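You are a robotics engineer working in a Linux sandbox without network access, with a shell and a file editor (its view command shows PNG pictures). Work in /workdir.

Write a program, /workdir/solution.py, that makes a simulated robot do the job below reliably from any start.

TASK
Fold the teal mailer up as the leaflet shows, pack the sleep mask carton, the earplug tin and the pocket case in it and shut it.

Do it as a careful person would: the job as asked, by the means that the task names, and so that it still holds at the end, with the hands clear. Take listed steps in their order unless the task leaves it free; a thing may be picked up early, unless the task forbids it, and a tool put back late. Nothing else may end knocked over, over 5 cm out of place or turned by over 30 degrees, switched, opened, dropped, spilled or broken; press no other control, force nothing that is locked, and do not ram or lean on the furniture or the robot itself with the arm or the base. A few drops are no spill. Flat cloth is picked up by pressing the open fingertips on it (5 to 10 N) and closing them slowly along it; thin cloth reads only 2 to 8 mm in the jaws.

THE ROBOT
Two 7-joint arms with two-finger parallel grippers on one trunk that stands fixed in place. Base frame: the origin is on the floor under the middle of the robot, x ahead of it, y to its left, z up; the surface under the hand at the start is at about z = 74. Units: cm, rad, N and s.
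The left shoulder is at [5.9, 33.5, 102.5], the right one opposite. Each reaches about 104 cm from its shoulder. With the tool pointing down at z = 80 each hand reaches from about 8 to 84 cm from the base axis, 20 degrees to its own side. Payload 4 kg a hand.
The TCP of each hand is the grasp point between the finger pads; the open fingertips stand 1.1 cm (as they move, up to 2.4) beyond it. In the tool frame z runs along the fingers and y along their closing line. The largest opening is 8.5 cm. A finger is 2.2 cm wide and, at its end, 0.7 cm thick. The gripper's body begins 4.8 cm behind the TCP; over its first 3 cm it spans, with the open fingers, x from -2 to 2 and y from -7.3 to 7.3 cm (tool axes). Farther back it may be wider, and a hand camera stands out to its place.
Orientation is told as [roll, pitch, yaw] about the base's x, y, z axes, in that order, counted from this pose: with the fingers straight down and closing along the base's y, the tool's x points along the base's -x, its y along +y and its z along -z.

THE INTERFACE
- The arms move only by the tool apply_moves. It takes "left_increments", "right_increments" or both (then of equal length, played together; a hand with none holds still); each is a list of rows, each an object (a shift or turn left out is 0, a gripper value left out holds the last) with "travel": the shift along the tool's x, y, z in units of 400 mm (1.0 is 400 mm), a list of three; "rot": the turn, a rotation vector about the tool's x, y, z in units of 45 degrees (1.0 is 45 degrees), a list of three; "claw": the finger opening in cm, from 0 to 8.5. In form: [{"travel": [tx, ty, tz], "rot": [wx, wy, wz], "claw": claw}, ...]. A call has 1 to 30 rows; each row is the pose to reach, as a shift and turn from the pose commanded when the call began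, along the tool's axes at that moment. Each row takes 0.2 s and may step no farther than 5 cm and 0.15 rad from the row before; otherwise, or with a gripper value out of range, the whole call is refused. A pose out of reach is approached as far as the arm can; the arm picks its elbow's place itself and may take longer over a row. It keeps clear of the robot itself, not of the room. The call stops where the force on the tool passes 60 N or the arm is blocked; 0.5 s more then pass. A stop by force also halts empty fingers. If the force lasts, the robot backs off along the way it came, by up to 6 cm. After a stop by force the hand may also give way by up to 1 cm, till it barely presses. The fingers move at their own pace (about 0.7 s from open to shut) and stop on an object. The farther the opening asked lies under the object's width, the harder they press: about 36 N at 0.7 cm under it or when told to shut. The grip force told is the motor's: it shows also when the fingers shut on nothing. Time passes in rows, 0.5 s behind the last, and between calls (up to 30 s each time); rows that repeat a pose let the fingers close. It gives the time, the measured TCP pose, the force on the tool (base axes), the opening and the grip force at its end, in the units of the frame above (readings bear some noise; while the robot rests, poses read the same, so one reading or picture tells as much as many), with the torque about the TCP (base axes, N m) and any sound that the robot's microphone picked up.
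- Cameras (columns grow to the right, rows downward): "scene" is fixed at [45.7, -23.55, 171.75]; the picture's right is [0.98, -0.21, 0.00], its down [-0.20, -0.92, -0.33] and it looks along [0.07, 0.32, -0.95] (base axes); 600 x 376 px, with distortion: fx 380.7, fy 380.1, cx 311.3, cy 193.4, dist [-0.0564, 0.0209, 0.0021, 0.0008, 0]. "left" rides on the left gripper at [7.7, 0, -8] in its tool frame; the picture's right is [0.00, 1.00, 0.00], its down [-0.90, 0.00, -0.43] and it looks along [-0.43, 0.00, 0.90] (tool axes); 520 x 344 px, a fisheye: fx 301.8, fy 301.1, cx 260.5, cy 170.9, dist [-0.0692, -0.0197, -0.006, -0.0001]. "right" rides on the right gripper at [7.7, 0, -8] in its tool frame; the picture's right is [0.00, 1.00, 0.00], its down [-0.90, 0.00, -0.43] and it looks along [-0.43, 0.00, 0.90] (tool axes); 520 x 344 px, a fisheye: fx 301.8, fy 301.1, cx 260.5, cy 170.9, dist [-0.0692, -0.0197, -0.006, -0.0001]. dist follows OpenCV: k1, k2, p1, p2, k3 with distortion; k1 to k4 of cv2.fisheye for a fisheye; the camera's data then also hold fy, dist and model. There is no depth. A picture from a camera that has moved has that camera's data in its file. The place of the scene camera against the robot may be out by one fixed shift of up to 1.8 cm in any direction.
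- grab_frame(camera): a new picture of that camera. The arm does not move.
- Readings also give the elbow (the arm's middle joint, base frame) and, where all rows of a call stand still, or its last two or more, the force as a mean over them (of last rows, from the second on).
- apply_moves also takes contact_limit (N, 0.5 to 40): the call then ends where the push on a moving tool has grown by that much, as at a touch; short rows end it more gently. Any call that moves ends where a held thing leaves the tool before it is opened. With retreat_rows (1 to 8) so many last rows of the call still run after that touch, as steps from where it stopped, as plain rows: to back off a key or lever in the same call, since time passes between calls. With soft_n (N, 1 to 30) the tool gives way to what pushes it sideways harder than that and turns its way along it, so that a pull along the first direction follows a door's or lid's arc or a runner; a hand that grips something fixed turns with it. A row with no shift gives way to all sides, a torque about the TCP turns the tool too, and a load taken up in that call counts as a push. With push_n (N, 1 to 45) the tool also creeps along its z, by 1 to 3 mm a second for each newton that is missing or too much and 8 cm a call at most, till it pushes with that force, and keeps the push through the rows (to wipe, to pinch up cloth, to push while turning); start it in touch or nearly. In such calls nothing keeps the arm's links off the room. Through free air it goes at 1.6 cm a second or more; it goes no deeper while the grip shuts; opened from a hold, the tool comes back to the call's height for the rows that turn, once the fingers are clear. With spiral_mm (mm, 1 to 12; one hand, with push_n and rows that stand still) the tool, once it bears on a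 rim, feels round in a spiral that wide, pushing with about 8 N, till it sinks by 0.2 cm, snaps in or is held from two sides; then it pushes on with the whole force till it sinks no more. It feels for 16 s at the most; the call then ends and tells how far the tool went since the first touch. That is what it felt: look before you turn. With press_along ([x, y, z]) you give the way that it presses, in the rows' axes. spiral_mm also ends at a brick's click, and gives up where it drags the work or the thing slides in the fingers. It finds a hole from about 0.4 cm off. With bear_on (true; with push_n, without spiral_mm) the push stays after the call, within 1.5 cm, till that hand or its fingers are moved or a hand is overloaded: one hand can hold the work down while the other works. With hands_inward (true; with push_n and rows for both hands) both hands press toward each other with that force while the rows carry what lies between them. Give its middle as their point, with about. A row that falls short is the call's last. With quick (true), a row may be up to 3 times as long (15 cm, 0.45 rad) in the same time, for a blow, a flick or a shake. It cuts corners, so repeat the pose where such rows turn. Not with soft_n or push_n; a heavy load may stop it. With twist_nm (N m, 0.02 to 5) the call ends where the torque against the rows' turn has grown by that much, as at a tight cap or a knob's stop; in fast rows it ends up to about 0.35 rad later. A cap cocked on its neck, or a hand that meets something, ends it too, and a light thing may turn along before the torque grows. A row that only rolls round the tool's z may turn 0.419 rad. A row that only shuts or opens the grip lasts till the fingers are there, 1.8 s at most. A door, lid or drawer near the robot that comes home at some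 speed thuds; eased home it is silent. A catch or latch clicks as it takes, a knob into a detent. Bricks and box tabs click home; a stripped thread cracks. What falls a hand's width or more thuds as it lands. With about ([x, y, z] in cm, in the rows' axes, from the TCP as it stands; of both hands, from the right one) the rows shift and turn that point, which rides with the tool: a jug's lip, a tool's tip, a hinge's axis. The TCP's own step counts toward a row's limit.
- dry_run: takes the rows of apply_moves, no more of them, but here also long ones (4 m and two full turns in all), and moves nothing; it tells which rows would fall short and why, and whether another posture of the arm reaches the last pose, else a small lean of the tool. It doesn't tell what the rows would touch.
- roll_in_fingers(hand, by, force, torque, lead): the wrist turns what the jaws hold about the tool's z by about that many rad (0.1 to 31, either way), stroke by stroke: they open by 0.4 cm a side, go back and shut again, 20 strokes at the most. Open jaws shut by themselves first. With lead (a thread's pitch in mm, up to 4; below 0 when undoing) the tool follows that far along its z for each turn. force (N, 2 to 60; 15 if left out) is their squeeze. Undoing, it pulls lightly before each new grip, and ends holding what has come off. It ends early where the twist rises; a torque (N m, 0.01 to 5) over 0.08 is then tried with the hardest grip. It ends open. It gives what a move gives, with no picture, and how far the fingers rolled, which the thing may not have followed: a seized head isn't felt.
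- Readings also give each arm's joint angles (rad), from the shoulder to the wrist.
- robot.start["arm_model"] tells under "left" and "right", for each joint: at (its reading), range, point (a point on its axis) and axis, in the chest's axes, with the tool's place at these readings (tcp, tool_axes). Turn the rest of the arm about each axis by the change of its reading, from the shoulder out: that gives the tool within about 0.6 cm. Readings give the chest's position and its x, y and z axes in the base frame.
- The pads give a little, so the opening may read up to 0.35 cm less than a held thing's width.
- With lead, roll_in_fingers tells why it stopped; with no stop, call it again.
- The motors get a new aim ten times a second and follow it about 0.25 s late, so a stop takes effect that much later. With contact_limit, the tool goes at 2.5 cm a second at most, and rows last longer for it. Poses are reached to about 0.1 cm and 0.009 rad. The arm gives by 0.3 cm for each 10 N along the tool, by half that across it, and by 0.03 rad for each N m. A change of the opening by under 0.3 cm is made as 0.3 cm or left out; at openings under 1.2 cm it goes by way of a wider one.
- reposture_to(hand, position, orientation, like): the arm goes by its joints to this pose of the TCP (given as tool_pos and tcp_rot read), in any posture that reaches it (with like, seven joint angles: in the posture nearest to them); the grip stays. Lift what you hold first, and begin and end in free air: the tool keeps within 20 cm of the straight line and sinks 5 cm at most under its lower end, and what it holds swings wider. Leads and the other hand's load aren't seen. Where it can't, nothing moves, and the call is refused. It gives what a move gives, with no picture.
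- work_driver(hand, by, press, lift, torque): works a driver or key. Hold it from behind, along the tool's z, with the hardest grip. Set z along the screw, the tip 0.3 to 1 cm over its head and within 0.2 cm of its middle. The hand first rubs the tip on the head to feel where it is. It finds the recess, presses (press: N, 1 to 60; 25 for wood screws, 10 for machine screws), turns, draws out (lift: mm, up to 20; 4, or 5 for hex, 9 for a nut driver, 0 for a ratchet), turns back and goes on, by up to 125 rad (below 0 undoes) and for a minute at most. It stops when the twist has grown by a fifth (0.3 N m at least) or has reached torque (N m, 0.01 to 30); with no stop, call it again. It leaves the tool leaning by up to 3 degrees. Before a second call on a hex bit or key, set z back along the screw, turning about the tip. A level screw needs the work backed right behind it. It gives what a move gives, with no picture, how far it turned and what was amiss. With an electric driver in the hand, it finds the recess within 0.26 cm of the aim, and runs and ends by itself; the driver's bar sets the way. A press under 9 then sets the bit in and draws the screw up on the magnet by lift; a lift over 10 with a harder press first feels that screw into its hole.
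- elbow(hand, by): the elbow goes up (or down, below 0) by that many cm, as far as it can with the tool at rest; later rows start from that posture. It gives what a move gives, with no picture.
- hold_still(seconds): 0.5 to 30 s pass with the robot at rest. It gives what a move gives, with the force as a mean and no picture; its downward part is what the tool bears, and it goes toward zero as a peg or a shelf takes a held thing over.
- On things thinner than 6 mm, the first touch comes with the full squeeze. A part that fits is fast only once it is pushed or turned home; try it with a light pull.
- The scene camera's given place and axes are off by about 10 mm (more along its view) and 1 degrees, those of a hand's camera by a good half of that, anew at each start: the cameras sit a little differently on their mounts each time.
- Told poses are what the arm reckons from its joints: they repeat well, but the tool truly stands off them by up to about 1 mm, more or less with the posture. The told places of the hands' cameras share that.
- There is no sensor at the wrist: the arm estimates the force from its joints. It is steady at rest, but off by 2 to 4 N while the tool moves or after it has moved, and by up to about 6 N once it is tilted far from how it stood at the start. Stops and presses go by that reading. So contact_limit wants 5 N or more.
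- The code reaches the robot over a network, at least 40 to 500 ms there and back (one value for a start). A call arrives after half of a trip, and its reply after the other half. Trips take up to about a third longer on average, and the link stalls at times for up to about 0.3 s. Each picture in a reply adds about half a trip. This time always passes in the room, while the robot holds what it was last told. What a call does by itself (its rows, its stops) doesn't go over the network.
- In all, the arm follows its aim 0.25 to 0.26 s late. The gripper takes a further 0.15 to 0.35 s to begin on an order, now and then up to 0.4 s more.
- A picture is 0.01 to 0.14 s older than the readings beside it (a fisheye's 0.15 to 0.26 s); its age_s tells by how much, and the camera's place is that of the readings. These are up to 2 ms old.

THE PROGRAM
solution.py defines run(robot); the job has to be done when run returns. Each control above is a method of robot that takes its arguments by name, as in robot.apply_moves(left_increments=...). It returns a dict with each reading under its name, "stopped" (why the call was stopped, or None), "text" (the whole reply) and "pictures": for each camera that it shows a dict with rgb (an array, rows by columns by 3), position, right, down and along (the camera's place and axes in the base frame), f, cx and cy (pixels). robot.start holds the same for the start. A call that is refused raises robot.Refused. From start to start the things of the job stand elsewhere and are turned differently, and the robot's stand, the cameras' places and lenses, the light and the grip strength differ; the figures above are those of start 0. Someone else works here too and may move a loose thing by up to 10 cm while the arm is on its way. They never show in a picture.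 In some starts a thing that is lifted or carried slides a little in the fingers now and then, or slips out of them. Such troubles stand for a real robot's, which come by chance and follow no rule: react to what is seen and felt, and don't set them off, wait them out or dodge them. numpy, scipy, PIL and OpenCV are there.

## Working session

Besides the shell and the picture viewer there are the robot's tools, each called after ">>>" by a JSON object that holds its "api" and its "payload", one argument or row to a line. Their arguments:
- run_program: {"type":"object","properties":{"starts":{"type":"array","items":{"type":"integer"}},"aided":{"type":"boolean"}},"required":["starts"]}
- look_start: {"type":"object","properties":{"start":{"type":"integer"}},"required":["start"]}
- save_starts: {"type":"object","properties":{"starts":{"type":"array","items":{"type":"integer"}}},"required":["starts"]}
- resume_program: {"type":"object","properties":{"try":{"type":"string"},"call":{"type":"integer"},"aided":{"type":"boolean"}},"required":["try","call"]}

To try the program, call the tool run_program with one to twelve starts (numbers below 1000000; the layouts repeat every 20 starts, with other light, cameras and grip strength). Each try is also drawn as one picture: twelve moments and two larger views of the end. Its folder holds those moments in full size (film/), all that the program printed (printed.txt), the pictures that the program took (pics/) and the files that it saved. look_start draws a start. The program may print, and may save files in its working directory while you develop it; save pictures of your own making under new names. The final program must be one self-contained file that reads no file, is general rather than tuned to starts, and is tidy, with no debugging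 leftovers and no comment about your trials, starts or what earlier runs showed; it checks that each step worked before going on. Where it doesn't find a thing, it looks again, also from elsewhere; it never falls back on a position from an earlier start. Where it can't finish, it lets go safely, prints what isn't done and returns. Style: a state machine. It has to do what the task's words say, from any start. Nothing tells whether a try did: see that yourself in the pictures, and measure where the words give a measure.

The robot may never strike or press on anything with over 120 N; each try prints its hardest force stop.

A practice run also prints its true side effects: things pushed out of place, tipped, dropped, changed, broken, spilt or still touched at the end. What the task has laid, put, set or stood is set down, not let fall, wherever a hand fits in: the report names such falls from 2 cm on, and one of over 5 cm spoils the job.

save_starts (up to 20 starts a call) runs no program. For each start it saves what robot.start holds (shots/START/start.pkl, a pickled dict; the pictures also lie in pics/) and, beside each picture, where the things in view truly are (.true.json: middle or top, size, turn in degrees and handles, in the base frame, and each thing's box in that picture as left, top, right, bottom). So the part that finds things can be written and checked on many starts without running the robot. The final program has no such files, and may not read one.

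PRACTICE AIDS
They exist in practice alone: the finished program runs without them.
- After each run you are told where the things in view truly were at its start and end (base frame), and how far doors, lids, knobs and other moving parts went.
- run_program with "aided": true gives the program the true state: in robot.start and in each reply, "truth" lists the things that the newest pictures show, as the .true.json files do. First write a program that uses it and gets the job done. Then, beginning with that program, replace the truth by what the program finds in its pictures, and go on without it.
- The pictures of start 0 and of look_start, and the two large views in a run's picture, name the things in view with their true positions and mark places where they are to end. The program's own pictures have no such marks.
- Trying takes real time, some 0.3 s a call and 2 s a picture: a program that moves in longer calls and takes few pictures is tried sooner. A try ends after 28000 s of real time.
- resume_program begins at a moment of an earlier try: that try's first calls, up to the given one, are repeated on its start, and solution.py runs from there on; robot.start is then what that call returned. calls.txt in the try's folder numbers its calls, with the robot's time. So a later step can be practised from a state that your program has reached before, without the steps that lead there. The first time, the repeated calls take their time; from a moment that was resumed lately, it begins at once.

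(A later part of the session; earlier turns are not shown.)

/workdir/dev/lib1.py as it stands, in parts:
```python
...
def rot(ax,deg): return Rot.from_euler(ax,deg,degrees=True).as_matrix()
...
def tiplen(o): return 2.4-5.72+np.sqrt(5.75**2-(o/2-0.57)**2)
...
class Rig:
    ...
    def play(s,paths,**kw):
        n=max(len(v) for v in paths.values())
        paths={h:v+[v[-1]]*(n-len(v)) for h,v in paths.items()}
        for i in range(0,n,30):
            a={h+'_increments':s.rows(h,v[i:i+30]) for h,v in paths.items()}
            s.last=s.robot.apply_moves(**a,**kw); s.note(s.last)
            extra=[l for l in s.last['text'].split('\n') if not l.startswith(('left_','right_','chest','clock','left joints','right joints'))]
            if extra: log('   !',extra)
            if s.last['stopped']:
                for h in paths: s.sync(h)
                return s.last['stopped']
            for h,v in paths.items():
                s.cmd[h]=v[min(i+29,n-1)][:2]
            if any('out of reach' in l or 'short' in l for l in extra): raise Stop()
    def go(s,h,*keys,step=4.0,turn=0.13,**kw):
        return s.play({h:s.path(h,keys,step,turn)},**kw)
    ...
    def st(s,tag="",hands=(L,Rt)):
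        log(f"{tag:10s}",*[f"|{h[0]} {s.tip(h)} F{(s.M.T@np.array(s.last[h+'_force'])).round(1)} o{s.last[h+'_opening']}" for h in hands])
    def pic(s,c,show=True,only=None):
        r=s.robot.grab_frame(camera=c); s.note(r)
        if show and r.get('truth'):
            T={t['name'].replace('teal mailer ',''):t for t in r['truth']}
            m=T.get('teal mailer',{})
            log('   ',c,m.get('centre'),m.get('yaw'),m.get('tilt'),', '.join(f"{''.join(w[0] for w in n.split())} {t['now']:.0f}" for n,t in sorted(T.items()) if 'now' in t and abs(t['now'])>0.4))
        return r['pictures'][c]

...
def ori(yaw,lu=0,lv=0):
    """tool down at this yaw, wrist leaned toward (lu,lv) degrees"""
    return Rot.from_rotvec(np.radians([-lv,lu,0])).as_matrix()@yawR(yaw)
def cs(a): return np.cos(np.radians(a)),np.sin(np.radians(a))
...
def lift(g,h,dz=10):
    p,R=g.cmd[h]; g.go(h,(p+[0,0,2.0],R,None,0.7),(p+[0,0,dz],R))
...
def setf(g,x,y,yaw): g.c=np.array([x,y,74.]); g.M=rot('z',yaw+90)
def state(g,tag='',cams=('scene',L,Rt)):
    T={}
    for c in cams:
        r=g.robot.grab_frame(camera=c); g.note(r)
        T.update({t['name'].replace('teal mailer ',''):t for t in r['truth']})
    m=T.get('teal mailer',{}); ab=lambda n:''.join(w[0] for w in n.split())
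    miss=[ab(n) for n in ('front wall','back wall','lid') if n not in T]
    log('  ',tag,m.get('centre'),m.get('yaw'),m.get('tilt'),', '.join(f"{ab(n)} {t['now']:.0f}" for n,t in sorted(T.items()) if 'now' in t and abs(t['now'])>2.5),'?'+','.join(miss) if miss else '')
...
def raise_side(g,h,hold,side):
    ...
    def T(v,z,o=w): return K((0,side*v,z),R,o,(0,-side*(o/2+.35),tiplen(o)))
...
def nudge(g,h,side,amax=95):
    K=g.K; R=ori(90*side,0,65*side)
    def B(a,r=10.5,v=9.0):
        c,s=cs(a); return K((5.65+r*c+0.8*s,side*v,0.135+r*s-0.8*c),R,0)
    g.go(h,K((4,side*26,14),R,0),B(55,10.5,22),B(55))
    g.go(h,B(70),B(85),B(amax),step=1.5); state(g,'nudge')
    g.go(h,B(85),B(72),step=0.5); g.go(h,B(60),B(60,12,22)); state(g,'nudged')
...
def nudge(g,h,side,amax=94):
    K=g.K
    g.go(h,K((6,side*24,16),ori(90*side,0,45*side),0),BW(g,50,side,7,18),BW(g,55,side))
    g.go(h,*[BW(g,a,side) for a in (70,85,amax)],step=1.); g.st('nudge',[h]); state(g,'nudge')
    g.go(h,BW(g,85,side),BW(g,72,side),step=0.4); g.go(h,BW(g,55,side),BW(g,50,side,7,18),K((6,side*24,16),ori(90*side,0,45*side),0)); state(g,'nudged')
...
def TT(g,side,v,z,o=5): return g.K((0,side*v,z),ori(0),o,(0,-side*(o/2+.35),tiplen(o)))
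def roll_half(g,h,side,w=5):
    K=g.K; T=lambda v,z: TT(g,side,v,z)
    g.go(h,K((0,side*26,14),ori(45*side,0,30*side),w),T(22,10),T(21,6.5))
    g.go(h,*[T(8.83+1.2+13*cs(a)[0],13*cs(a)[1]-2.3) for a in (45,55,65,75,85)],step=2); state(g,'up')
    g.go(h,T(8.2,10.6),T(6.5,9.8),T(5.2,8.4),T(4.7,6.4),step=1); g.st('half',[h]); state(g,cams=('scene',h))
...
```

View /workdir/tmp/m.png

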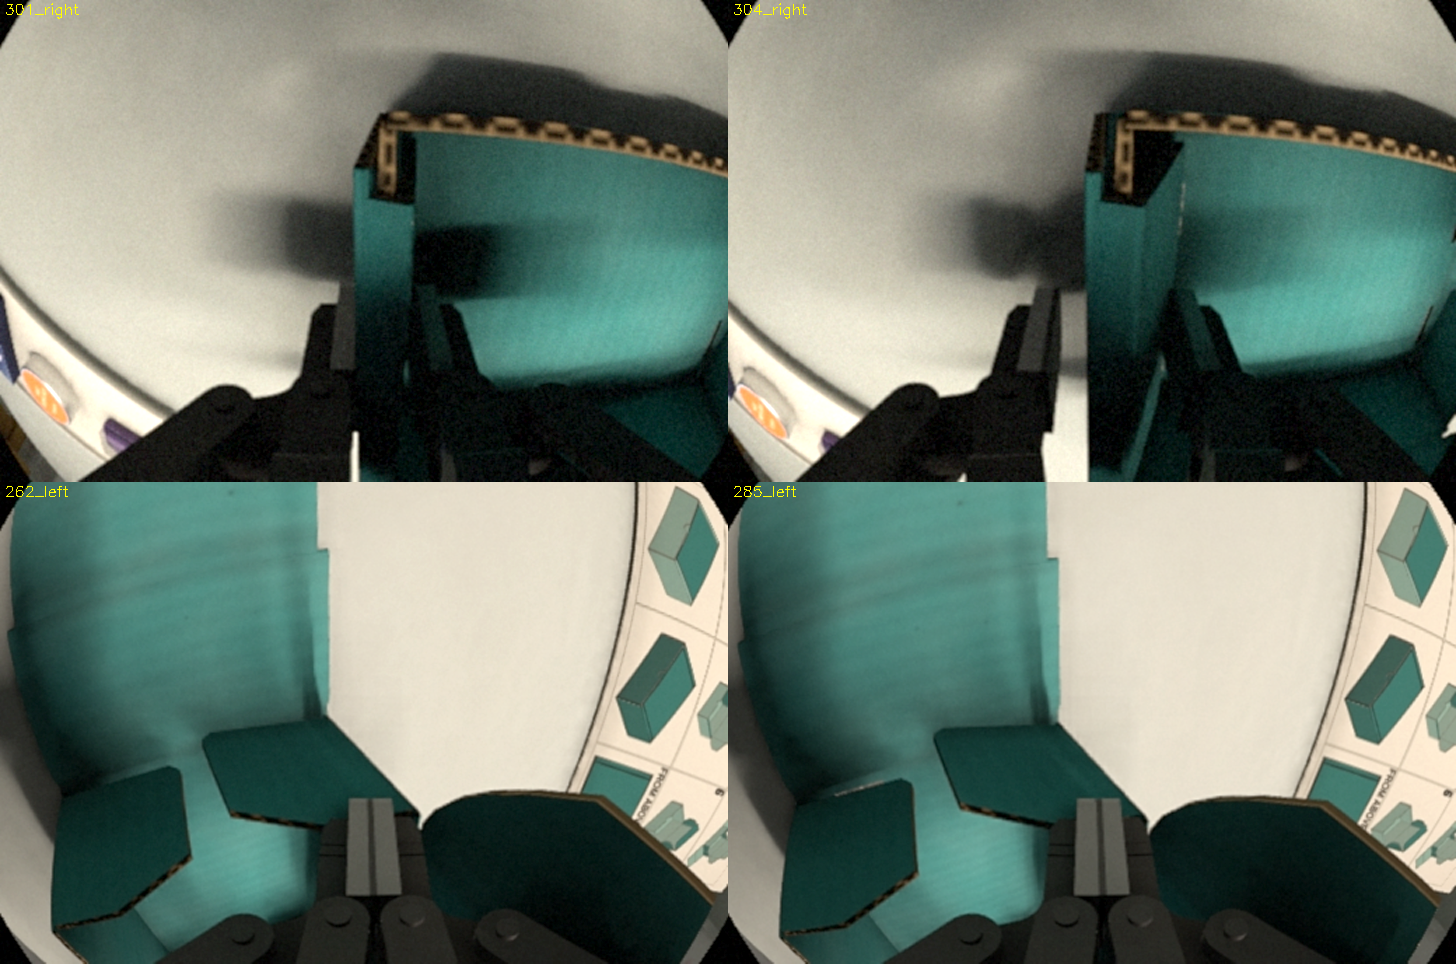

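```bash
cd /workdir; sed -n 62,125p runs/027_start11/calls.txt | sed 's/ s / /; s/apply_moves/M/; s/grab_frame/g/' | tr '\n' ';'
cat >> dev/lib1.py <<'E'
def ear(g,h,end,side,emax,u0=5.65,rho=3.6,z=3.0,e0=0):
    """end: +1 back, -1 front; side: +1 left, -1 right"""
    def P(e,gap=0,dz=0):
        R=rot('z',side*np.interp(e,[70,150],[0,18])*(end>0))@ori(90*side,0,65*side)
        c,s=cs(e); t=0.135+0.6*abs(c)+0.45*abs(s)+gap
        return g.K((end*(u0-rho*s+t*c),side*(8.5+rho*c+t*s),z+dz),R,0)
    p=P(e0,1.8); away=g.M@np.array([0,side*5.,0]); R=p[1]
    g.go(h,(p[0]+away+[0,0,6],R,0),(p[0]+away,R,0),p,*[P(e) for e in np.linspace(e0,emax,14)],step=3)
    state(g,cams=(h,))
    p=P(50); g.go(h,*[P(e) for e in np.linspace(emax-15,50,6)],(p[0]+away+[0,0,4],R,0)); state(g,'rest')
def roll_end(g,h,side,u=0):
    K=g.K; T=lambda v,z: TT(g,side,v,z); R=ori(0)
    for v,z in ((4.7,5),(4.7,3.5)):
        g.go(h,T(v,z),step=1); g.st(f'{v} {z}',[h]); state(g,cams=('scene',h))
    for o in (3,2.2,1.7,1.25,0,1.25,3):
        v=8.48-max(0,o-1)*0.4
        g.go(h,K((0,side*v,2.2),R,o,(0,0,tiplen(max(o,1)))),step=1); g.st(f'o {o}',[h]); state(g,cams=('scene',h))
E
cat > dev/exp.py <<'E'
def main(robot):
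    g=Rig(robot); setf(g,47.6,13.9,-96); K=g.K
    g.go(L,K((0,24,16),ori(180,0,30),0),K((6,24,14),ori(90,0,50),0))
    ear(g,L,1,1,168,u0=5.9,e0=-45)
    ear(g,L,-1,1,163)
    raise_side(g,L,Rt,1)
    nudge(g,L,1)
    roll_half(g,L,1)
    roll_end(g,L,1)
E
cat dev/lib1.py dev/exp.py > solution.py
```

```text
62 87.4 g;63 89.7 M;64 90.9 M;65 91.1 g;66 91.5 g;67 91.9 g;68 93.0 M;69 93.3 g;70 93.7 g;71 94.1 g;72 95.2 M;73 95.5 g;74 95.8 g;75 96.2 g;76 97.4 M;77 97.6 g;78 98.0 g;79 98.4 g;80 101.7 M;81 103.5 M;82 107.6 M;83 107.9 g;84 108.3 g;85 108.7 g;86 110.9 M;87 111.2 g;88 111.6 g;89 112.0 g;90 115.1 M;91 118.5 M;92 120.2 M;93 121.6 M;94 121.8 g;95 122.2 g;96 122.6 g;97 128.7 M;98 130.9 M;99 132.5 M;100 134.0 M;101 135.6 M;102 137.2 M;103 137.4 g;104 139.5 M;105 140.7 M;106 140.9 g;107 141.3 g;108 141.7 g;109 144.4 M;110 145.9 M;111 147.5 M;112 149.1 M;113 150.7 M;114 150.9 g;115 153.0 M;116 154.9 M;117 155.2 g;118 155.6 g;119 156.0 g;
```

>>> {"api": "resume_program", "payload": {
  "try": "027_start11",
  "call": 96,
  "aided": true
}}

```text
start 11: the program ran to its end; ended at 170 s after 35 calls; force stops 0; side effects: order box front is still touched; picture: runs/032_start11/film.png
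truly, at the start (base frame, cm): teal mailer middle [48.5, 13.8, 74.1], turned -94.0 degrees; sleep mask carton middle [53.1, -23.8, 75.3], turned 148.0 degrees; teal mailer inside top [48.9, 13.8, 74.3], turned -94.0 degrees; earplug tin middle [57.2, -17.5, 75.3], turned 136.0 degrees; pocket case middle [60.8, -11.5, 75.3], turned 152.0 degrees; teal mailer left outer wall middle [49.4, 25.8, 74.1], turned to -0.0 degrees (shut 90.0, open 0.0); teal mailer left wall top middle [49.6, 29.3, 74.1], turned to 0.0 degrees (shut 90.0, open 0.0); teal mailer left back ear middle [57.9, 24.2, 74.1], turned to 0.0 degrees (shut 90.0, open 0.0); teal mailer left front ear middle [40.6, 25.4, 74.1], turned to -0.0 degrees (shut 90.0, open 0.0); teal mailer back wall middle [57.3, 13.2, 74.1], turned to -0.0 degrees (shut 90.0, open 0.0); order tray middle [57.0, -17.9, 74.5], turned 146.0 degrees; teal mailer left inner wall middle [49.9, 32.7, 74.1], turned to 0.0 degrees (shut 90.0, open 0.0); teal mailer front wall middle [39.7, 14.5, 74.1], turned to 0.0 degrees (shut 90.0, open 0.0); teal mailer left lid wing middle [66.6, 22.5, 74.1], turned to 0.0 degrees (shut 90.0, open 0.0); teal mailer lid middle [65.9, 12.5, 74.1], turned to -0.0 degrees (shut 90.0, open 0.0); teal mailer right outer wall middle [47.6, 1.9, 74.1], turned to -0.0 degrees (shut 90.0, open 0.0)
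truly, at the end (base frame, cm): teal mailer middle [47.6, 13.6, 74.2], turned -96.0 degrees; sleep mask carton middle [53.1, -23.8, 75.3], turned 148.0 degrees; teal mailer inside top [48.0, 13.5, 74.3], turned -96.0 degrees; earplug tin middle [57.2, -17.5, 75.3], turned 136.0 degrees; pocket case middle [60.8, -11.5, 75.3], turned 152.0 degrees; teal mailer front wall middle [42.0, 14.2, 77.3], turned to 89.9 degrees (shut 90.0, open 0.0); teal mailer right front ear middle [40.8, 3.2, 77.2], turned to -1.3 degrees (shut 90.0, open 0.0); teal mailer right outer wall middle [46.4, 1.6, 74.2], turned to 0.5 degrees (shut 90.0, open 0.0); teal mailer left inner wall middle [49.3, 29.5, 80.7], turned to 14.2 degrees (shut 90.0, open 0.0); teal mailer left lid wing middle [55.9, 22.8, 85.9], turned to 0.0 degrees (shut 90.0, open 0.0); teal mailer right wall top middle [46.0, -1.8, 74.2], turned to 1.1 degrees (shut 90.0, open 0.0); teal mailer back wall middle [53.7, 13.0, 77.3], turned to 81.8 degrees (shut 90.0, open 0.0); teal mailer left wall top middle [49.1, 28.0, 77.7], turned to 17.9 degrees (shut 90.0, open 0.0); teal mailer left front ear middle [45.4, 22.5, 77.2], turned to 87.0 degrees (shut 90.0, open 0.0); teal mailer right back ear middle [53.8, 2.2, 77.0], turned to -29.6 degrees (shut 90.0, open 0.0); teal mailer right lid wing middle [53.3, 3.0, 86.0], turned to 15.3 degrees (shut 90.0, open 0.0)
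truly, parts that move: teal mailer left outer wall turns from 90 (shut) to 0 (open) degrees: -0 at the start, -0 to 65.5 on the way, 65.4 at the end; teal mailer left wall top turns from 90 (shut) to 0 (open) degrees: 0 at the start, -0.5 to 37.7 on the way, 17.9 at the end; teal mailer left back ear turns from 90 (shut) to 0 (open) degrees: 0 at the start, -59.7 to 157.9 on the way, 84.3 at the end; teal mailer left front ear turns from 90 (shut) to 0 (open) degrees: -0 at the start, -1.2 to 166.2 on the way, 87 at the end; teal mailer back wall turns from 90 (shut) to 0 (open) degrees: -0 at the start, -0 to 158.2 on the way, 81.8 at the end; teal mailer left inner wall turns from 90 (shut) to 0 (open) degrees: 0 at the start, 0 to 30.6 on the way, 14.2 at the end; teal mailer front wall turns from 90 (shut) to 0 (open) degrees: 0 at the start, 0 to 90.4 on the way, 89.9 at the end; teal mailer left lid wing turns from 90 (shut) to 0 (open) degrees: 0 at the start, 0 to 0 on the way, 0 at the end
```

```bash
cd /workdir; dev/lg
```

```text
runs/032_start11
    [47.7, 13.8, 74.2] -96.0 0 bw 79, fw 90, lbe 158 
   rest [47.7, 13.8, 74.2] -96.0 0 bw 79, fw 90, lbe 84 ?l
    [47.6, 13.8, 74.2] -95.0 0 bw 79, fw 90, lbe 84, lfe 166 ?l
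   rest [47.6, 13.8, 74.2] -96.0 0 bw 79, fw 90, lbe 84, lfe 87, rbe -30 ?l
   under [47.4, 12.2, 74.5] -96.0 3 bw 82, fw 88, lfe 87, liw 14, low 3, lwt 14, rbe -30, rlw 15 ?l
   down [47.6, 12.9, 74.1] -97.0 0 bw 82, fw 90, lfe 87, liw 18, lwt 20, rbe -30, rlw 15 ?l
   60 [47.7, 13.5, 74.2] -96.0 0 bw 82, fw 90, lbe 84, lfe 87, liw 30, low 25, lwt 33 ?l
   102 [47.6, 13.6, 74.1] -96.0 0 bw 82, fw 90, lbe 84, lfe 88, liw 30, low 65 
   rest [47.6, 13.6, 74.2] -96.0 0 bw 82, fw 90, lfe 87, liw 14, lwt 18, rbe -30, rlw 15 
   ! ['left hand out of reach, approached as far as the arm can: row 8 (row 8: joint 6 at its end (1 is at the shoulder); short by 2.5 cm and 0.14 rad)']
Traceback (most recent call last):
  File "solution.py", line 79, in run
    try: main(robot)
         ~~~~^^^^^^^
  File "solution.py", line 271, in main
    nudge(g,L,1)
    ~~~~~^^^^^^^
  File "solution.py", line 199, in nudge
    g.go(h,K((6,side*24,16),ori(90*side,0,45*side),0),BW(g,50,side,7,18),BW(g,55,side))
    ~~~~^^^^^^^^^^^^^^^^^^^^^^^^^^^^^^^^^^^^^^^^^^^^^^^^^^^^^^^^^^^^^^^^^^^^^^^^^^^^^^^
  File "solution.py", line 64, in go
    return s.play({h:s.path(h,keys,step,turn)},**kw)
           ~~~~~~^^^^^^^^^^^^^^^^^^^^^^^^^^^^^^^^^^^
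  File "solution.py", line 62, in play
    if any('out of reach' in l or 'short' in l for l in extra): raise Stop()
                                                                ^^^^^^^^^^^^
<run_path>.Stop

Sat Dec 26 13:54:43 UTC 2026
```

```bash
cd /workdir; cat > dev/exp.py <<'E'
def main(robot):
    g=Rig(robot); setf(g,48.4,14.1,-94); K=g.K
    def F(v,z,o=3,lv=0): return K((0,-v,z),ori(0,0,lv),o,(0,o/2,tiplen(o)))
    g.go(Rt,F(8.0,2.15,3)); g.st('open',[Rt]); state(g,cams=('scene',Rt))
    g.go(Rt,F(7.4,2.15),F(7.4,1.6)); g.st('back',[Rt]); state(g,cams=('scene',Rt))
    for v,z in ((7.7,1.6),(7.9,1.6),(8.1,1.6),(8.3,1.6),(8.5,1.6),(8.5,1.2),(8.5,0.8),(8.2,0.6)):
        g.go(Rt,F(v,z),step=0.1); g.st(f'{v} {z}',[Rt]); state(g,cams=(Rt,))
    g.go(Rt,F(6.5,0.6)); g.st('off',[Rt]); state(g,cams=(Rt,))
E
cat dev/lib1.py dev/exp.py > solution.py
```

```text
(no output)
```

>>> {"api": "resume_program", "payload": {
  "try": "025_start11",
  "call": 193,
  "aided": true
}}

```text
start 11: the program ran to its end; ended at 224 s after 24 calls; force stops 0; side effects: order box front is still touched; order box right inner is still touched; picture: runs/033_start11/film.png
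truly, at the start (base frame, cm): teal mailer middle [48.5, 13.8, 74.1], turned -94.0 degrees; sleep mask carton middle [53.1, -23.8, 75.3], turned 148.0 degrees; teal mailer inside top [48.9, 13.8, 74.3], turned -94.0 degrees; earplug tin middle [57.2, -17.5, 75.3], turned 136.0 degrees; pocket case middle [60.8, -11.5, 75.3], turned 152.0 degrees; teal mailer left outer wall middle [49.4, 25.8, 74.1], turned to -0.0 degrees (shut 90.0, open 0.0); teal mailer left wall top middle [49.6, 29.3, 74.1], turned to 0.0 degrees (shut 90.0, open 0.0); teal mailer left back ear middle [57.9, 24.2, 74.1], turned to 0.0 degrees (shut 90.0, open 0.0); teal mailer left front ear middle [40.6, 25.4, 74.1], turned to -0.0 degrees (shut 90.0, open 0.0); teal mailer back wall middle [57.3, 13.2, 74.1], turned to -0.0 degrees (shut 90.0, open 0.0); order tray middle [57.0, -17.9, 74.5], turned 146.0 degrees; teal mailer left inner wall middle [49.9, 32.7, 74.1], turned to 0.0 degrees (shut 90.0, open 0.0); teal mailer front wall middle [39.7, 14.5, 74.1], turned to 0.0 degrees (shut 90.0, open 0.0); teal mailer left lid wing middle [66.6, 22.5, 74.1], turned to 0.0 degrees (shut 90.0, open 0.0); teal mailer lid middle [65.9, 12.5, 74.1], turned to -0.0 degrees (shut 90.0, open 0.0); teal mailer right outer wall middle [47.6, 1.9, 74.1], turned to -0.0 degrees (shut 90.0, open 0.0)
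truly, at the end (base frame, cm): teal mailer middle [48.4, 14.0, 74.2], turned -94.0 degrees; sleep mask carton middle [53.1, -23.8, 75.3], turned 148.0 degrees; teal mailer inside top [48.8, 14.0, 74.4], turned -94.0 degrees; earplug tin middle [57.2, -17.5, 75.3], turned 136.0 degrees; pocket case middle [60.8, -11.5, 75.3], turned 152.0 degrees; teal mailer right inner wall middle [47.9, 6.6, 77.8], turned to 103.4 degrees (shut 90.0, open 0.0); teal mailer right outer wall middle [47.8, 5.1, 77.3], turned to 89.1 degrees (shut 90.0, open 0.0); teal mailer right front ear middle [44.6, 5.7, 77.2], turned to 89.5 degrees (shut 90.0, open 0.0); teal mailer right back ear middle [51.4, 5.2, 77.5], turned to 89.3 degrees (shut 90.0, open 0.0); teal mailer right wall top middle [47.8, 5.4, 80.6], turned to 60.4 degrees (shut 90.0, open 0.0); teal mailer front wall middle [42.8, 14.4, 77.3], turned to 89.6 degrees (shut 90.0, open 0.0); teal mailer left front ear middle [43.5, 25.4, 77.3], turned to -1.0 degrees (shut 90.0, open 0.0); teal mailer back wall middle [54.5, 13.6, 77.3], turned to 82.0 degrees (shut 90.0, open 0.0); teal mailer left outer wall middle [49.3, 26.0, 74.3], turned to 0.6 degrees (shut 90.0, open 0.0); teal mailer right lid wing middle [54.4, 3.5, 85.9], turned to 12.6 degrees (shut 90.0, open 0.0); teal mailer left wall top middle [49.5, 29.5, 74.4], turned to 1.1 degrees (shut 90.0, open 0.0)
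truly, parts that move: teal mailer left outer wall turns from 90 (shut) to 0 (open) degrees: -0 at the start, -0 to 2.7 on the way, 0.6 at the end; teal mailer left wall top turns from 90 (shut) to 0 (open) degrees: 0 at the start, -0.5 to 4.1 on the way, 1.1 at the end; teal mailer left back ear turns from 90 (shut) to 0 (open) degrees: 0 at the start, -16.6 to 0 on the way, -3.6 at the end; teal mailer left front ear turns from 90 (shut) to 0 (open) degrees: -0 at the start, -1.8 to -0 on the way, -1 at the end; teal mailer back wall turns from 90 (shut) to 0 (open) degrees: -0 at the start, -0.1 to 144.2 on the way, 82 at the end; teal mailer left inner wall turns from 90 (shut) to 0 (open) degrees: 0 at the start, 0 to 1.4 on the way, 0.9 at the end; teal mailer front wall turns from 90 (shut) to 0 (open) degrees: 0 at the start, 0 to 136.5 on the way, 89.6 at the end; teal mailer left lid wing turns from 90 (shut) to 0 (open) degrees: 0 at the start, 0 to 0 on the way, 0 at the end
```

```bash
cd /workdir; dev/lg
```

```text
runs/033_start11
open       |r [-0.05 -9.4   2.22] F[-2.   3.7 -0.4] o3.04
    [48.4, 14.0, 74.2] -94.0 0 bw 82, fw 89, rbe 90, rfe 90, riw 112, rlw 13, row 90, rwt 64 ?l
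back       |r [-0.   -8.86  1.66] F[-1.7  1.3  2.2] o3.04
    [48.4, 14.0, 74.2] -94.0 0 bw 82, fw 90, rbe 89, rfe 90, riw 107, rlw 13, row 90, rwt 64 ?l
7.7 1.6    |r [-0.04 -9.15  1.6 ] F[-1.5  1.3  0.8] o3.04
    [48.4, 14.0, 74.2] -94.0 0 bw 82, fw 90, rbe 90, rfe 90, riw 110, rlw 13, row 90, rwt 64 ?l
7.9 1.6    |r [-0.02 -9.31  1.6 ] F[-1.   1.   0.3] o3.04
    [48.4, 14.0, 74.2] -94.0 0 bw 82, fw 90, rbe 90, rfe 90, riw 112, rlw 13, row 90, rwt 64 ?l
8.1 1.6    |r [-0.01 -9.55  1.56] F[-1.4  1.7  0. ] o3.04
    [48.4, 14.0, 74.2] -94.0 0 bw 82, fw 90, rbe 90, rfe 90, riw 115, rlw 13, row 90, rwt 65 ?l
8.3 1.6    |r [-0.07 -9.71  1.64] F[-2.   3.6 -1.9] o3.04
    [48.4, 13.9, 74.2] -94.0 0 bw 82, fw 90, rbe 90, rfe 90, riw 115, rlw 13, row 90, rwt 65 ?l
8.5 1.6    |r [-0.08 -9.83  1.65] F[-2.3  5.1 -1.4] o3.08
    [48.3, 13.8, 74.2] -94.0 0 bw 82, fw 89, rbe 90, rfe 90, riw 115, rlw 13, row 90, rwt 65 ?l
8.5 1.2    |r [-0.03 -9.8   1.46] F[-2.4  4.1  1.5] o3.08
    [48.4, 13.8, 74.2] -94.0 0 bw 82, fw 89, rbe 90, rfe 90, riw 115, rlw 13, row 90, rwt 65 ?l
8.5 0.8    |r [ 0.   -9.78  1.08] F[-2.6  3.9  3.7] o3.08
    [48.4, 13.9, 74.2] -94.0 0 bw 82, fw 90, rbe 90, rfe 90, riw 115, rlw 13, row 90, rwt 65 ?l
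8.2 0.6    |r [ 0.01 -9.66  0.68] F[-1.6  2.8  4.1] o3.04
    [48.4, 13.9, 74.2] -95.0 0 bw 82, fw 90, rbe 90, rfe 90, riw 114, rlw 13, row 90, rwt 65 ?l
off        |r [-0.06 -8.04  0.63] F[-1.2  1.1  1.4] o3.04
    [48.4, 14.0, 74.2] -94.0 0 bw 82, fw 90, rbe 89, rfe 90, riw 103, rlw 13, row 89, rwt 60 ?l
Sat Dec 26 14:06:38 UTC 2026
```

```bash
cd /workdir; cat > dev/exp.py <<'E'
def main(robot):
    g=Rig(robot); setf(g,48.5,14.5,-94); K=g.K
    def C(o,z): return K((0,-(8.97-max(o,0.9)/2),z),ori(0),o,(0,0,tiplen(max(o,1))))
    for o,z in ((2.5,1.75),(2.1,1.45),(1.7,1.15),(1.3,0.85),(0,0.6)):
        g.go(Rt,C(o,z),step=0.08); g.st(f'{o} {z}',[Rt]); state(g,cams=('scene',Rt))
    g.go(Rt,C(3,0.6)); state(g,cams=('scene',Rt))
E
cat dev/lib1.py dev/exp.py > solution.py
```

```text
(no output)
```

>>> {"api": "resume_program", "payload": {
  "try": "030_start11",
  "call": 231,
  "aided": true
}}

```text
start 11: the program ran to its end; ended at 279 s after 18 calls; force stops 0; side effects: order box left back ear is still touched; picture: runs/034_start11/film.png
truly, at the start (base frame, cm): teal mailer middle [48.5, 13.8, 74.1], turned -94.0 degrees; sleep mask carton middle [53.1, -23.8, 75.3], turned 148.0 degrees; teal mailer inside top [48.9, 13.8, 74.3], turned -94.0 degrees; earplug tin middle [57.2, -17.5, 75.3], turned 136.0 degrees; pocket case middle [60.8, -11.5, 75.3], turned 152.0 degrees; teal mailer left outer wall middle [49.4, 25.8, 74.1], turned to -0.0 degrees (shut 90.0, open 0.0); teal mailer left wall top middle [49.6, 29.3, 74.1], turned to 0.0 degrees (shut 90.0, open 0.0); teal mailer left back ear middle [57.9, 24.2, 74.1], turned to 0.0 degrees (shut 90.0, open 0.0); teal mailer left front ear middle [40.6, 25.4, 74.1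], turned to -0.0 degrees (shut 90.0, open 0.0); teal mailer back wall middle [57.3, 13.2, 74.1], turned to -0.0 degrees (shut 90.0, open 0.0); order tray middle [57.0, -17.9, 74.5], turned 146.0 degrees; teal mailer left inner wall middle [49.9, 32.7, 74.1], turned to 0.0 degrees (shut 90.0, open 0.0); teal mailer front wall middle [39.7, 14.5, 74.1], turned to 0.0 degrees (shut 90.0, open 0.0); teal mailer left lid wing middle [66.6, 22.5, 74.1], turned to 0.0 degrees (shut 90.0, open 0.0); teal mailer lid middle [65.9, 12.5, 74.1], turned to -0.0 degrees (shut 90.0, open 0.0); teal mailer right outer wall middle [47.6, 1.9, 74.1], turned to -0.0 degrees (shut 90.0, open 0.0)
truly, at the end (base frame, cm): teal mailer middle [48.8, 15.0, 74.1], turned -94.0 degrees; sleep mask carton middle [53.1, -23.8, 75.3], turned 148.0 degrees; teal mailer inside top [49.2, 15.0, 74.3], turned -94.0 degrees; earplug tin middle [57.2, -17.5, 75.3], turned 136.0 degrees; pocket case middle [60.8, -11.5, 75.3], turned 152.0 degrees; teal mailer right inner wall middle [48.2, 6.9, 77.6], turned to 108.9 degrees (shut 90.0, open 0.0); teal mailer right outer wall middle [48.2, 6.2, 77.3], turned to 90.2 degrees (shut 90.0, open 0.0); teal mailer right front ear middle [44.7, 6.8, 77.5], turned to 89.8 degrees (shut 90.0, open 0.0); teal mailer right back ear middle [51.3, 6.3, 77.1], turned to 89.8 degrees (shut 90.0, open 0.0); teal mailer right wall top middle [48.2, 6.6, 80.6], turned to 70.1 degrees (shut 90.0, open 0.0); teal mailer left lid wing middle [55.0, 24.7, 86.0], turned to 0.0 degrees (shut 90.0, open 0.0); teal mailer left back ear middle [52.4, 23.3, 77.1], turned to 89.5 degrees (shut 90.0, open 0.0); teal mailer left front ear middle [45.8, 24.0, 77.5], turned to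 84.6 degrees (shut 90.0, open 0.0); teal mailer left outer wall middle [49.6, 27.0, 74.2], turned to 0.2 degrees (shut 90.0, open 0.0); teal mailer lid middle [54.3, 14.6, 85.9], turned to -1.4 degrees (shut 90.0, open 0.0); teal mailer front wall middle [42.7, 15.4, 77.2], turned to 82.5 degrees (shut 90.0, open 0.0)
truly, parts that move: teal mailer left outer wall turns from 90 (shut) to 0 (open) degrees: -0 at the start, -0 to 0.2 on the way, 0.2 at the end; teal mailer left wall top turns from 90 (shut) to 0 (open) degrees: 0 at the start, 0 to 0 on the way, 0 at the end; teal mailer left back ear turns from 90 (shut) to 0 (open) degrees: 0 at the start, 0 to 89.5 on the way, 89.5 at the end; teal mailer left front ear turns from 90 (shut) to 0 (open) degrees: -0 at the start, -0 to 84.7 on the way, 84.6 at the end; teal mailer back wall turns from 90 (shut) to 0 (open) degrees: -0 at the start, -0 to 91.2 on the way, 91.2 at the end; teal mailer left inner wall turns from 90 (shut) to 0 (open) degrees: 0 at the start, 0 to 0 on the way, 0 at the end; teal mailer front wall turns from 90 (shut) to 0 (open) degrees: 0 at the start, 0 to 88 on the way, 82.5 at the end; teal mailer left lid wing turns from 90 (shut) to 0 (open) degrees: 0 at the start, 0 to 0 on the way, 0 at the end
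```

```bash
cd /workdir; dev/lg
```

```text
runs/034_start11
2.5 1.75   |r [ 0.04 -7.71  1.75] F[-1.3  0.8  2.6] o2.55
    [48.6, 14.5, 74.1] -94.0 0 bw 91, fw 84, lbe 79, lfe 85, rbe 90, rfe 90, riw 76, row 90, rwt 86 ?l
2.1 1.45   |r [ 0.04 -7.82  1.67] F[-2.7 -1.2  7.1] o2.24
    [48.6, 14.5, 74.1] -94.0 0 bw 91, lbe 79, lfe 85, rbe 90, rfe 90, riw 80, rlw 9, row 90, rwt 86 ?fw,l
1.7 1.15   |r [ 0.03 -7.91  1.68] F[-2.4 -1.2  9.9] o2.13
    [48.6, 14.5, 74.1] -94.0 0 bw 91, lbe 79, lfe 85, rbe 90, rfe 89, riw 84, rlw 9, row 89, rwt 83 ?fw,l
1.3 0.85   |r [ 0.07 -8.09  1.64] F[-3.2 -2.1 15.1] o1.71
    [48.6, 14.5, 74.1] -94.0 0 bw 91, lbe 79, lfe 85, rbe 90, rfe 90, riw 96, rlw 8, row 89, rwt 75 ?fw,l
0 0.6      |r [ 0.1  -8.23  1.54] F[-3.2 -0.6 17.6] o0.91
    [48.7, 14.7, 74.1] -94.0 0 lbe 83, lfe 85, rbe 90, rfe 90, riw 110, rlw 8, row 90, rwt 70 ?fw,bw
    [48.8, 15.0, 74.1] -94.0 0 fw 82, lbe 90, lfe 85, rbe 90, rfe 90, riw 109, row 90, rwt 70 ?bw
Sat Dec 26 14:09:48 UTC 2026
```

```bash
cd /workdir; tail -1 runs/034_start11/calls.txt; cat > dev/exp.py <<'E'
def main(robot):
    g=Rig(robot); setf(g,48.8,15.0,-94); K=g.K
    p,R=g.cmd[Rt]
    g.go(Rt,(p+[0,0,9],R,3),step=1.5); state(g,'up')
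    g.go(Rt,K((-0.5,-8.2,8),ori(0),0)); 
    for z in (6.8,6.5,6.2,5.9,5.6):
        g.go(Rt,K((-0.5,-8.2,z),ori(0),0),step=0.2); g.st(f'{z}',[Rt]); state(g,cams=('scene',Rt))
    g.go(Rt,K((-0.5,-8.2,11),ori(0),0)); state(g,'off')
    lift(g,L,8); state(g,'free')
E
cat dev/lib1.py dev/exp.py > solution.py
```

```text
249 279.1 s grab_frame
```

>>> {"api": "resume_program", "payload": {
  "try": "034_start11",
  "call": 249,
  "aided": true
}}

```text
start 11: the program ran to its end; ended at 300 s after 28 calls; force stops 0; side effects: none; picture: runs/035_start11/film.png
truly, at the start (base frame, cm): teal mailer middle [48.5, 13.8, 74.1], turned -94.0 degrees; sleep mask carton middle [53.1, -23.8, 75.3], turned 148.0 degrees; teal mailer inside top [48.9, 13.8, 74.3], turned -94.0 degrees; earplug tin middle [57.2, -17.5, 75.3], turned 136.0 degrees; pocket case middle [60.8, -11.5, 75.3], turned 152.0 degrees; teal mailer left outer wall middle [49.4, 25.8, 74.1], turned to -0.0 degrees (shut 90.0, open 0.0); teal mailer left wall top middle [49.6, 29.3, 74.1], turned to 0.0 degrees (shut 90.0, open 0.0); teal mailer left back ear middle [57.9, 24.2, 74.1], turned to 0.0 degrees (shut 90.0, open 0.0); teal mailer left front ear middle [40.6, 25.4, 74.1], turned to -0.0 degrees (shut 90.0, open 0.0); teal mailer back wall middle [57.3, 13.2, 74.1], turned to -0.0 degrees (shut 90.0, open 0.0); order tray middle [57.0, -17.9, 74.5], turned 146.0 degrees; teal mailer left inner wall middle [49.9, 32.7, 74.1], turned to 0.0 degrees (shut 90.0, open 0.0); teal mailer front wall middle [39.7, 14.5, 74.1], turned to 0.0 degrees (shut 90.0, open 0.0); teal mailer left lid wing middle [66.6, 22.5, 74.1], turned to 0.0 degrees (shut 90.0, open 0.0); teal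 mailer lid middle [65.9, 12.5, 74.1], turned to -0.0 degrees (shut 90.0, open 0.0); teal mailer right outer wall middle [47.6, 1.9, 74.1], turned to -0.0 degrees (shut 90.0, open 0.0)
truly, at the end (base frame, cm): teal mailer middle [48.7, 15.0, 74.1], turned -94.0 degrees; sleep mask carton middle [53.1, -23.8, 75.3], turned 148.0 degrees; teal mailer inside top [49.1, 14.9, 74.3], turned -94.0 degrees; earplug tin middle [57.2, -17.5, 75.3], turned 136.0 degrees; pocket case middle [60.8, -11.5, 75.3], turned 152.0 degrees; teal mailer left lid wing middle [54.8, 24.6, 86.0], turned to 0.0 degrees (shut 90.0, open 0.0); teal mailer right lid wing middle [53.2, 4.7, 86.0], turned to 8.2 degrees (shut 90.0, open 0.0); teal mailer right wall top middle [48.1, 6.5, 80.5], turned to 80.6 degrees (shut 90.0, open 0.0); teal mailer lid middle [54.2, 14.6, 85.9], turned to -1.3 degrees (shut 90.0, open 0.0); teal mailer right inner wall middle [48.2, 6.8, 77.5], turned to 98.7 degrees (shut 90.0, open 0.0); teal mailer right outer wall middle [48.1, 6.1, 77.3], turned to 89.6 degrees (shut 90.0, open 0.0); teal mailer tuck flap middle [54.2, 14.6, 94.2], turned to -0.0 degrees (shut 90.0, open 0.0); teal mailer right front ear middle [44.9, 6.7, 77.3], turned to 89.5 degrees (shut 90.0, open 0.0); teal mailer left back ear middle [52.4, 23.6, 77.1], turned to 81.5 degrees (shut 90.0, open 0.0); teal mailer left front ear middle [46.0, 23.9, 77.3], turned to 84.6 degrees (shut 90.0, open 0.0); teal mailer front wall middle [42.9, 15.3, 77.3], turned to 87.7 degrees (shut 90.0, open 0.0)
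truly, parts that move: teal mailer left outer wall turns from 90 (shut) to 0 (open) degrees: -0 at the start, -0 to 0.2 on the way, 0.2 at the end; teal mailer left wall top turns from 90 (shut) to 0 (open) degrees: 0 at the start, 0 to 1 on the way, 1 at the end; teal mailer left back ear turns from 90 (shut) to 0 (open) degrees: 0 at the start, 0 to 91.1 on the way, 81.5 at the end; teal mailer left front ear turns from 90 (shut) to 0 (open) degrees: -0 at the start, -0 to 84.7 on the way, 84.6 at the end; teal mailer back wall turns from 90 (shut) to 0 (open) degrees: -0 at the start, -0 to 91.2 on the way, 91.2 at the end; teal mailer left inner wall turns from 90 (shut) to 0 (open) degrees: 0 at the start, 0 to 0 on the way, 0 at the end; teal mailer front wall turns from 90 (shut) to 0 (open) degrees: 0 at the start, 0 to 87.7 on the way, 87.7 at the end; teal mailer left lid wing turns from 90 (shut) to 0 (open) degrees: 0 at the start, 0 to 0 on the way, 0 at the end
```

```bash
cd /workdir; dev/lg
```

```text
runs/035_start11
   up [48.8, 15.0, 74.1] -94.0 0 bw 91, lbe 90, lfe 85, rfe 90, riw 109, rlw 8, row 90, rwt 70 ?fw
6.8        |r [-0.43 -8.18  6.79] F[-1.5  0.7  0.7] o0.0
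    [48.8, 15.0, 74.1] -94.0 0 bw 91, lbe 90, lfe 85, rfe 90, riw 109, rlw 8, row 90, rwt 70 ?fw
6.5        |r [-0.42 -8.15  6.76] F[-2.   0.1  4.5] o0.0
    [48.8, 15.0, 74.1] -94.0 0 bw 91, lbe 90, lfe 85, rfe 90, riw 108, rlw 8, row 90, rwt 71 ?fw
6.2        |r [-0.43 -8.11  6.73] F[-2.9 -1.2  9. ] o0.0
    [48.8, 15.0, 74.1] -94.0 0 bw 91, lbe 91, lfe 85, rfe 90, riw 102, rlw 8, row 90, rwt 77 ?fw
   ! ['heard: click, click']
5.9        |r [-0.43 -8.07  6.68] F[-3.2 -0.2 11.8] o0.0
    [48.8, 15.0, 74.1] -94.0 0 bw 91, lbe 91, lfe 85, rfe 90, riw 100, rlw 8, row 90, rwt 80 ?fw
5.6        |r [-0.42 -8.05  6.67] F[-4.2 -1.6 16.5] o0.0
    [48.8, 15.0, 74.1] -94.0 0 bw 91, lbe 91, lfe 85, rfe 90, riw 99, rlw 8, row 90, rwt 80 ?fw
   off [48.8, 15.0, 74.1] -94.0 0 bw 91, lbe 91, lfe 85, rfe 90, riw 99, rlw 8, row 90, rwt 81 ?fw
   free [48.7, 15.0, 74.1] -94.0 0 fw 88, lbe 82, lfe 85, rfe 90, riw 99, rlw 8, row 90, rwt 81 ?bw
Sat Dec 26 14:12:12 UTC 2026
```

```bash
cd /workdir; cat >> dev/lib1.py <<'E'
def close_roll(g,h,side,u=0):
    K=g.K
    def C(o,z): return K((u,side*(8.97-max(o,0.9)/2),z),ori(0),o,(0,0,tiplen(max(o,1))))
    for o,z in ((2.5,1.75),(2.1,1.45),(1.7,1.15),(1.3,0.85),(0,0.6)):
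        g.go(h,C(o,z),step=0.08); g.st(f'{o} {z}',[h]); state(g,cams=('scene',h))
    g.go(h,K((u,side*8.5,1.4),ori(0),3)); state(g,'open',cams=('scene',h))
    g.go(h,K((u,side*8.5,8),ori(0),3),K((u,side*8.2,8),ori(0),0)); 
    for z in (6.5,6.0,5.5):
        g.go(h,K((u,side*8.2,z),ori(0),0),step=0.3); g.st(f'{z}',[h]); state(g,cams=('scene',h))
    g.go(h,K((u,side*8.2,11),ori(0),0)); state(g,'off')
E
cat > dev/exp.py <<'E'
def main(robot):
    g=Rig(robot); setf(g,48.4,14.05,-94); K=g.K
    close_roll(g,Rt,-1)
E
cat dev/lib1.py dev/exp.py > solution.py
```

```text
(no output)
```

>>> {"api": "resume_program", "payload": {
  "try": "025_start11",
  "call": 187,
  "aided": true
}}

```text
start 11: the program ran to its end; ended at 228 s after 32 calls; force stops 0; side effects: order box front is still touched; picture: runs/036_start11/film.png
truly, at the start (base frame, cm): teal mailer middle [48.5, 13.8, 74.1], turned -94.0 degrees; sleep mask carton middle [53.1, -23.8, 75.3], turned 148.0 degrees; teal mailer inside top [48.9, 13.8, 74.3], turned -94.0 degrees; earplug tin middle [57.2, -17.5, 75.3], turned 136.0 degrees; pocket case middle [60.8, -11.5, 75.3], turned 152.0 degrees; teal mailer left outer wall middle [49.4, 25.8, 74.1], turned to -0.0 degrees (shut 90.0, open 0.0); teal mailer left wall top middle [49.6, 29.3, 74.1], turned to 0.0 degrees (shut 90.0, open 0.0); teal mailer left back ear middle [57.9, 24.2, 74.1], turned to 0.0 degrees (shut 90.0, open 0.0); teal mailer left front ear middle [40.6, 25.4, 74.1], turned to -0.0 degrees (shut 90.0, open 0.0); teal mailer back wall middle [57.3, 13.2, 74.1], turned to -0.0 degrees (shut 90.0, open 0.0); order tray middle [57.0, -17.9, 74.5], turned 146.0 degrees; teal mailer left inner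 wall middle [49.9, 32.7, 74.1], turned to 0.0 degrees (shut 90.0, open 0.0); teal mailer front wall middle [39.7, 14.5, 74.1], turned to 0.0 degrees (shut 90.0, open 0.0); teal mailer left lid wing middle [66.6, 22.5, 74.1], turned to 0.0 degrees (shut 90.0, open 0.0); teal mailer lid middle [65.9, 12.5, 74.1], turned to -0.0 degrees (shut 90.0, open 0.0); teal mailer right outer wall middle [47.6, 1.9, 74.1], turned to -0.0 degrees (shut 90.0, open 0.0)
truly, at the end (base frame, cm): teal mailer middle [48.4, 14.1, 74.2], turned -94.0 degrees; sleep mask carton middle [53.1, -23.8, 75.3], turned 148.0 degrees; teal mailer inside top [48.8, 14.0, 74.3], turned -94.0 degrees; earplug tin middle [57.2, -17.5, 75.3], turned 136.0 degrees; pocket case middle [60.8, -11.5, 75.3], turned 152.0 degrees; teal mailer front wall middle [42.8, 14.4, 77.4], turned to 89.3 degrees (shut 90.0, open 0.0); teal mailer left front ear middle [43.5, 25.4, 77.3], turned to -1.0 degrees (shut 90.0, open 0.0); teal mailer right inner wall middle [47.8, 4.0, 81.0], turned to 65.9 degrees (shut 90.0, open 0.0); teal mailer right lid wing middle [54.5, 3.6, 85.9], turned to 12.5 degrees (shut 90.0, open 0.0); teal mailer right wall top middle [47.6, 1.2, 79.4], turned to 39.3 degrees (shut 90.0, open 0.0); teal mailer left outer wall middle [49.3, 26.0, 74.2], turned to 0.5 degrees (shut 90.0, open 0.0); teal mailer right front ear middle [44.7, 5.7, 77.3], turned to 86.7 degrees (shut 90.0, open 0.0); teal mailer right back ear middle [51.4, 4.9, 77.5], turned to 80.2 degrees (shut 90.0, open 0.0); teal mailer right outer wall middle [47.7, 3.2, 76.6], turned to 49.8 degrees (shut 90.0, open 0.0); teal mailer lid middle [55.7, 13.5, 85.8], turned to 0.6 degrees (shut 90.0, open 0.0); teal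 mailer left wall top middle [49.5, 29.5, 74.3], turned to 1.1 degrees (shut 90.0, open 0.0)
truly, parts that move: teal mailer left outer wall turns from 90 (shut) to 0 (open) degrees: -0 at the start, -0 to 2.7 on the way, 0.5 at the end; teal mailer left wall top turns from 90 (shut) to 0 (open) degrees: 0 at the start, -0.5 to 4.1 on the way, 1.1 at the end; teal mailer left back ear turns from 90 (shut) to 0 (open) degrees: 0 at the start, -16.6 to 0 on the way, -3.6 at the end; teal mailer left front ear turns from 90 (shut) to 0 (open) degrees: -0 at the start, -1.8 to -0 on the way, -1 at the end; teal mailer back wall turns from 90 (shut) to 0 (open) degrees: -0 at the start, -0.1 to 144.2 on the way, 82.2 at the end; teal mailer left inner wall turns from 90 (shut) to 0 (open) degrees: 0 at the start, 0 to 1.4 on the way, 0.9 at the end; teal mailer front wall turns from 90 (shut) to 0 (open) degrees: 0 at the start, 0 to 136.5 on the way, 89.3 at the end; teal mailer left lid wing turns from 90 (shut) to 0 (open) degrees: 0 at the start, 0 to 0 on the way, 0 at the end
```

```bash
cd /workdir; dev/lg; cat > dev/exp.py <<'E'
def main(robot):
    g=Rig(robot); setf(g,48.5,14.5,-94); K=g.K
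    def P(v,z,o): return K((-0.5,-v,z),ori(0),o,(0,0,-4.8))
    lift(g,L,6)
    g.go(Rt,P(7.2,12,8),P(7.8,9.5,8.5),step=0.7); g.st('wide',[Rt]); state(g)
    for z in (8.2,7.4,6.8,6.2,5.6):
        g.go(Rt,P(8.2,z,8.5),step=0.3); g.st(f'{z}',[Rt]); state(g)
    g.robot.hold_still(seconds=5); state(g)
    g.go(Rt,P(8.2,8,8.5),step=0.5); state(g)
E
cat dev/lib1.py dev/exp.py > solution.py
```

```text
runs/036_start11
2.5 1.75   |r [ 0.05 -7.78  1.76] F[-1.7 -1.6  3.5] o2.55
    [48.4, 14.0, 74.2] -94.0 0 bw 81, fw 90, rbe 89, rfe 89, riw 94, rlw 13, row 89, rwt 68 ?l
2.1 1.45   |r [ 0.03 -7.94  1.45] F[-2.5 -1.   3.7] o2.13
    [48.4, 14.0, 74.2] -94.0 0 bw 81, fw 90, rbe 89, rfe 90, riw 100, rlw 13, row 89, rwt 68 ?l
1.7 1.15   |r [ 0.04 -8.1   1.17] F[-2.  -0.7  3.2] o1.71
    [48.4, 14.0, 74.2] -94.0 0 bw 81, fw 90, rbe 89, rfe 90, riw 104, rlw 13, row 89, rwt 68 ?l
1.3 0.85   |r [ 0.   -8.32  0.84] F[-2.5  1.1  1.9] o1.37
    [48.4, 14.0, 74.2] -94.0 0 bw 82, fw 90, rbe 90, rfe 90, riw 109, rlw 13, row 90, rwt 67 ?l
0 0.6      |r [ 0.02 -8.47  0.76] F[-1.7  1.4  4.1] o0.91
    [48.4, 14.0, 74.2] -94.0 0 bw 82, fw 90, rbe 90, rfe 90, riw 113, rlw 13, row 90, rwt 67 ?l
   open [48.4, 14.0, 74.2] -94.0 0 bw 82, fw 89, rbe 89, rfe 90, riw 106, rlw 13, row 89, rwt 62 ?l
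6.5        |r [-0.06 -8.07  6.91] F[-3.6  0.3 10.2] o0.0
    [48.4, 14.1, 74.2] -94.0 0 bw 82, fw 90, rbe 83, rfe 87, riw 74, rlw 12, row 51, rwt 43 
6.0        |r [-0.05 -7.86  6.86] F[-5.2  1.1 15.4] o0.0
    [48.4, 14.1, 74.2] -94.0 0 bw 82, fw 90, rbe 88, rfe 87, riw 75, rlw 12, row 53, rwt 42 
5.5        |r [-0.04 -7.65  6.76] F[-5.3  1.5 21. ] o0.0
    [48.4, 14.1, 74.2] -94.0 0 bw 82, fw 90, rbe 92, rfe 87, riw 77, rlw 12, row 55, rwt 40 
   off [48.4, 14.1, 74.2] -94.0 0 fw 89, rbe 80, rfe 87, riw 66, rlw 12, row 50, rwt 39 ?bw
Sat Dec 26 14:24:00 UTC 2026
```

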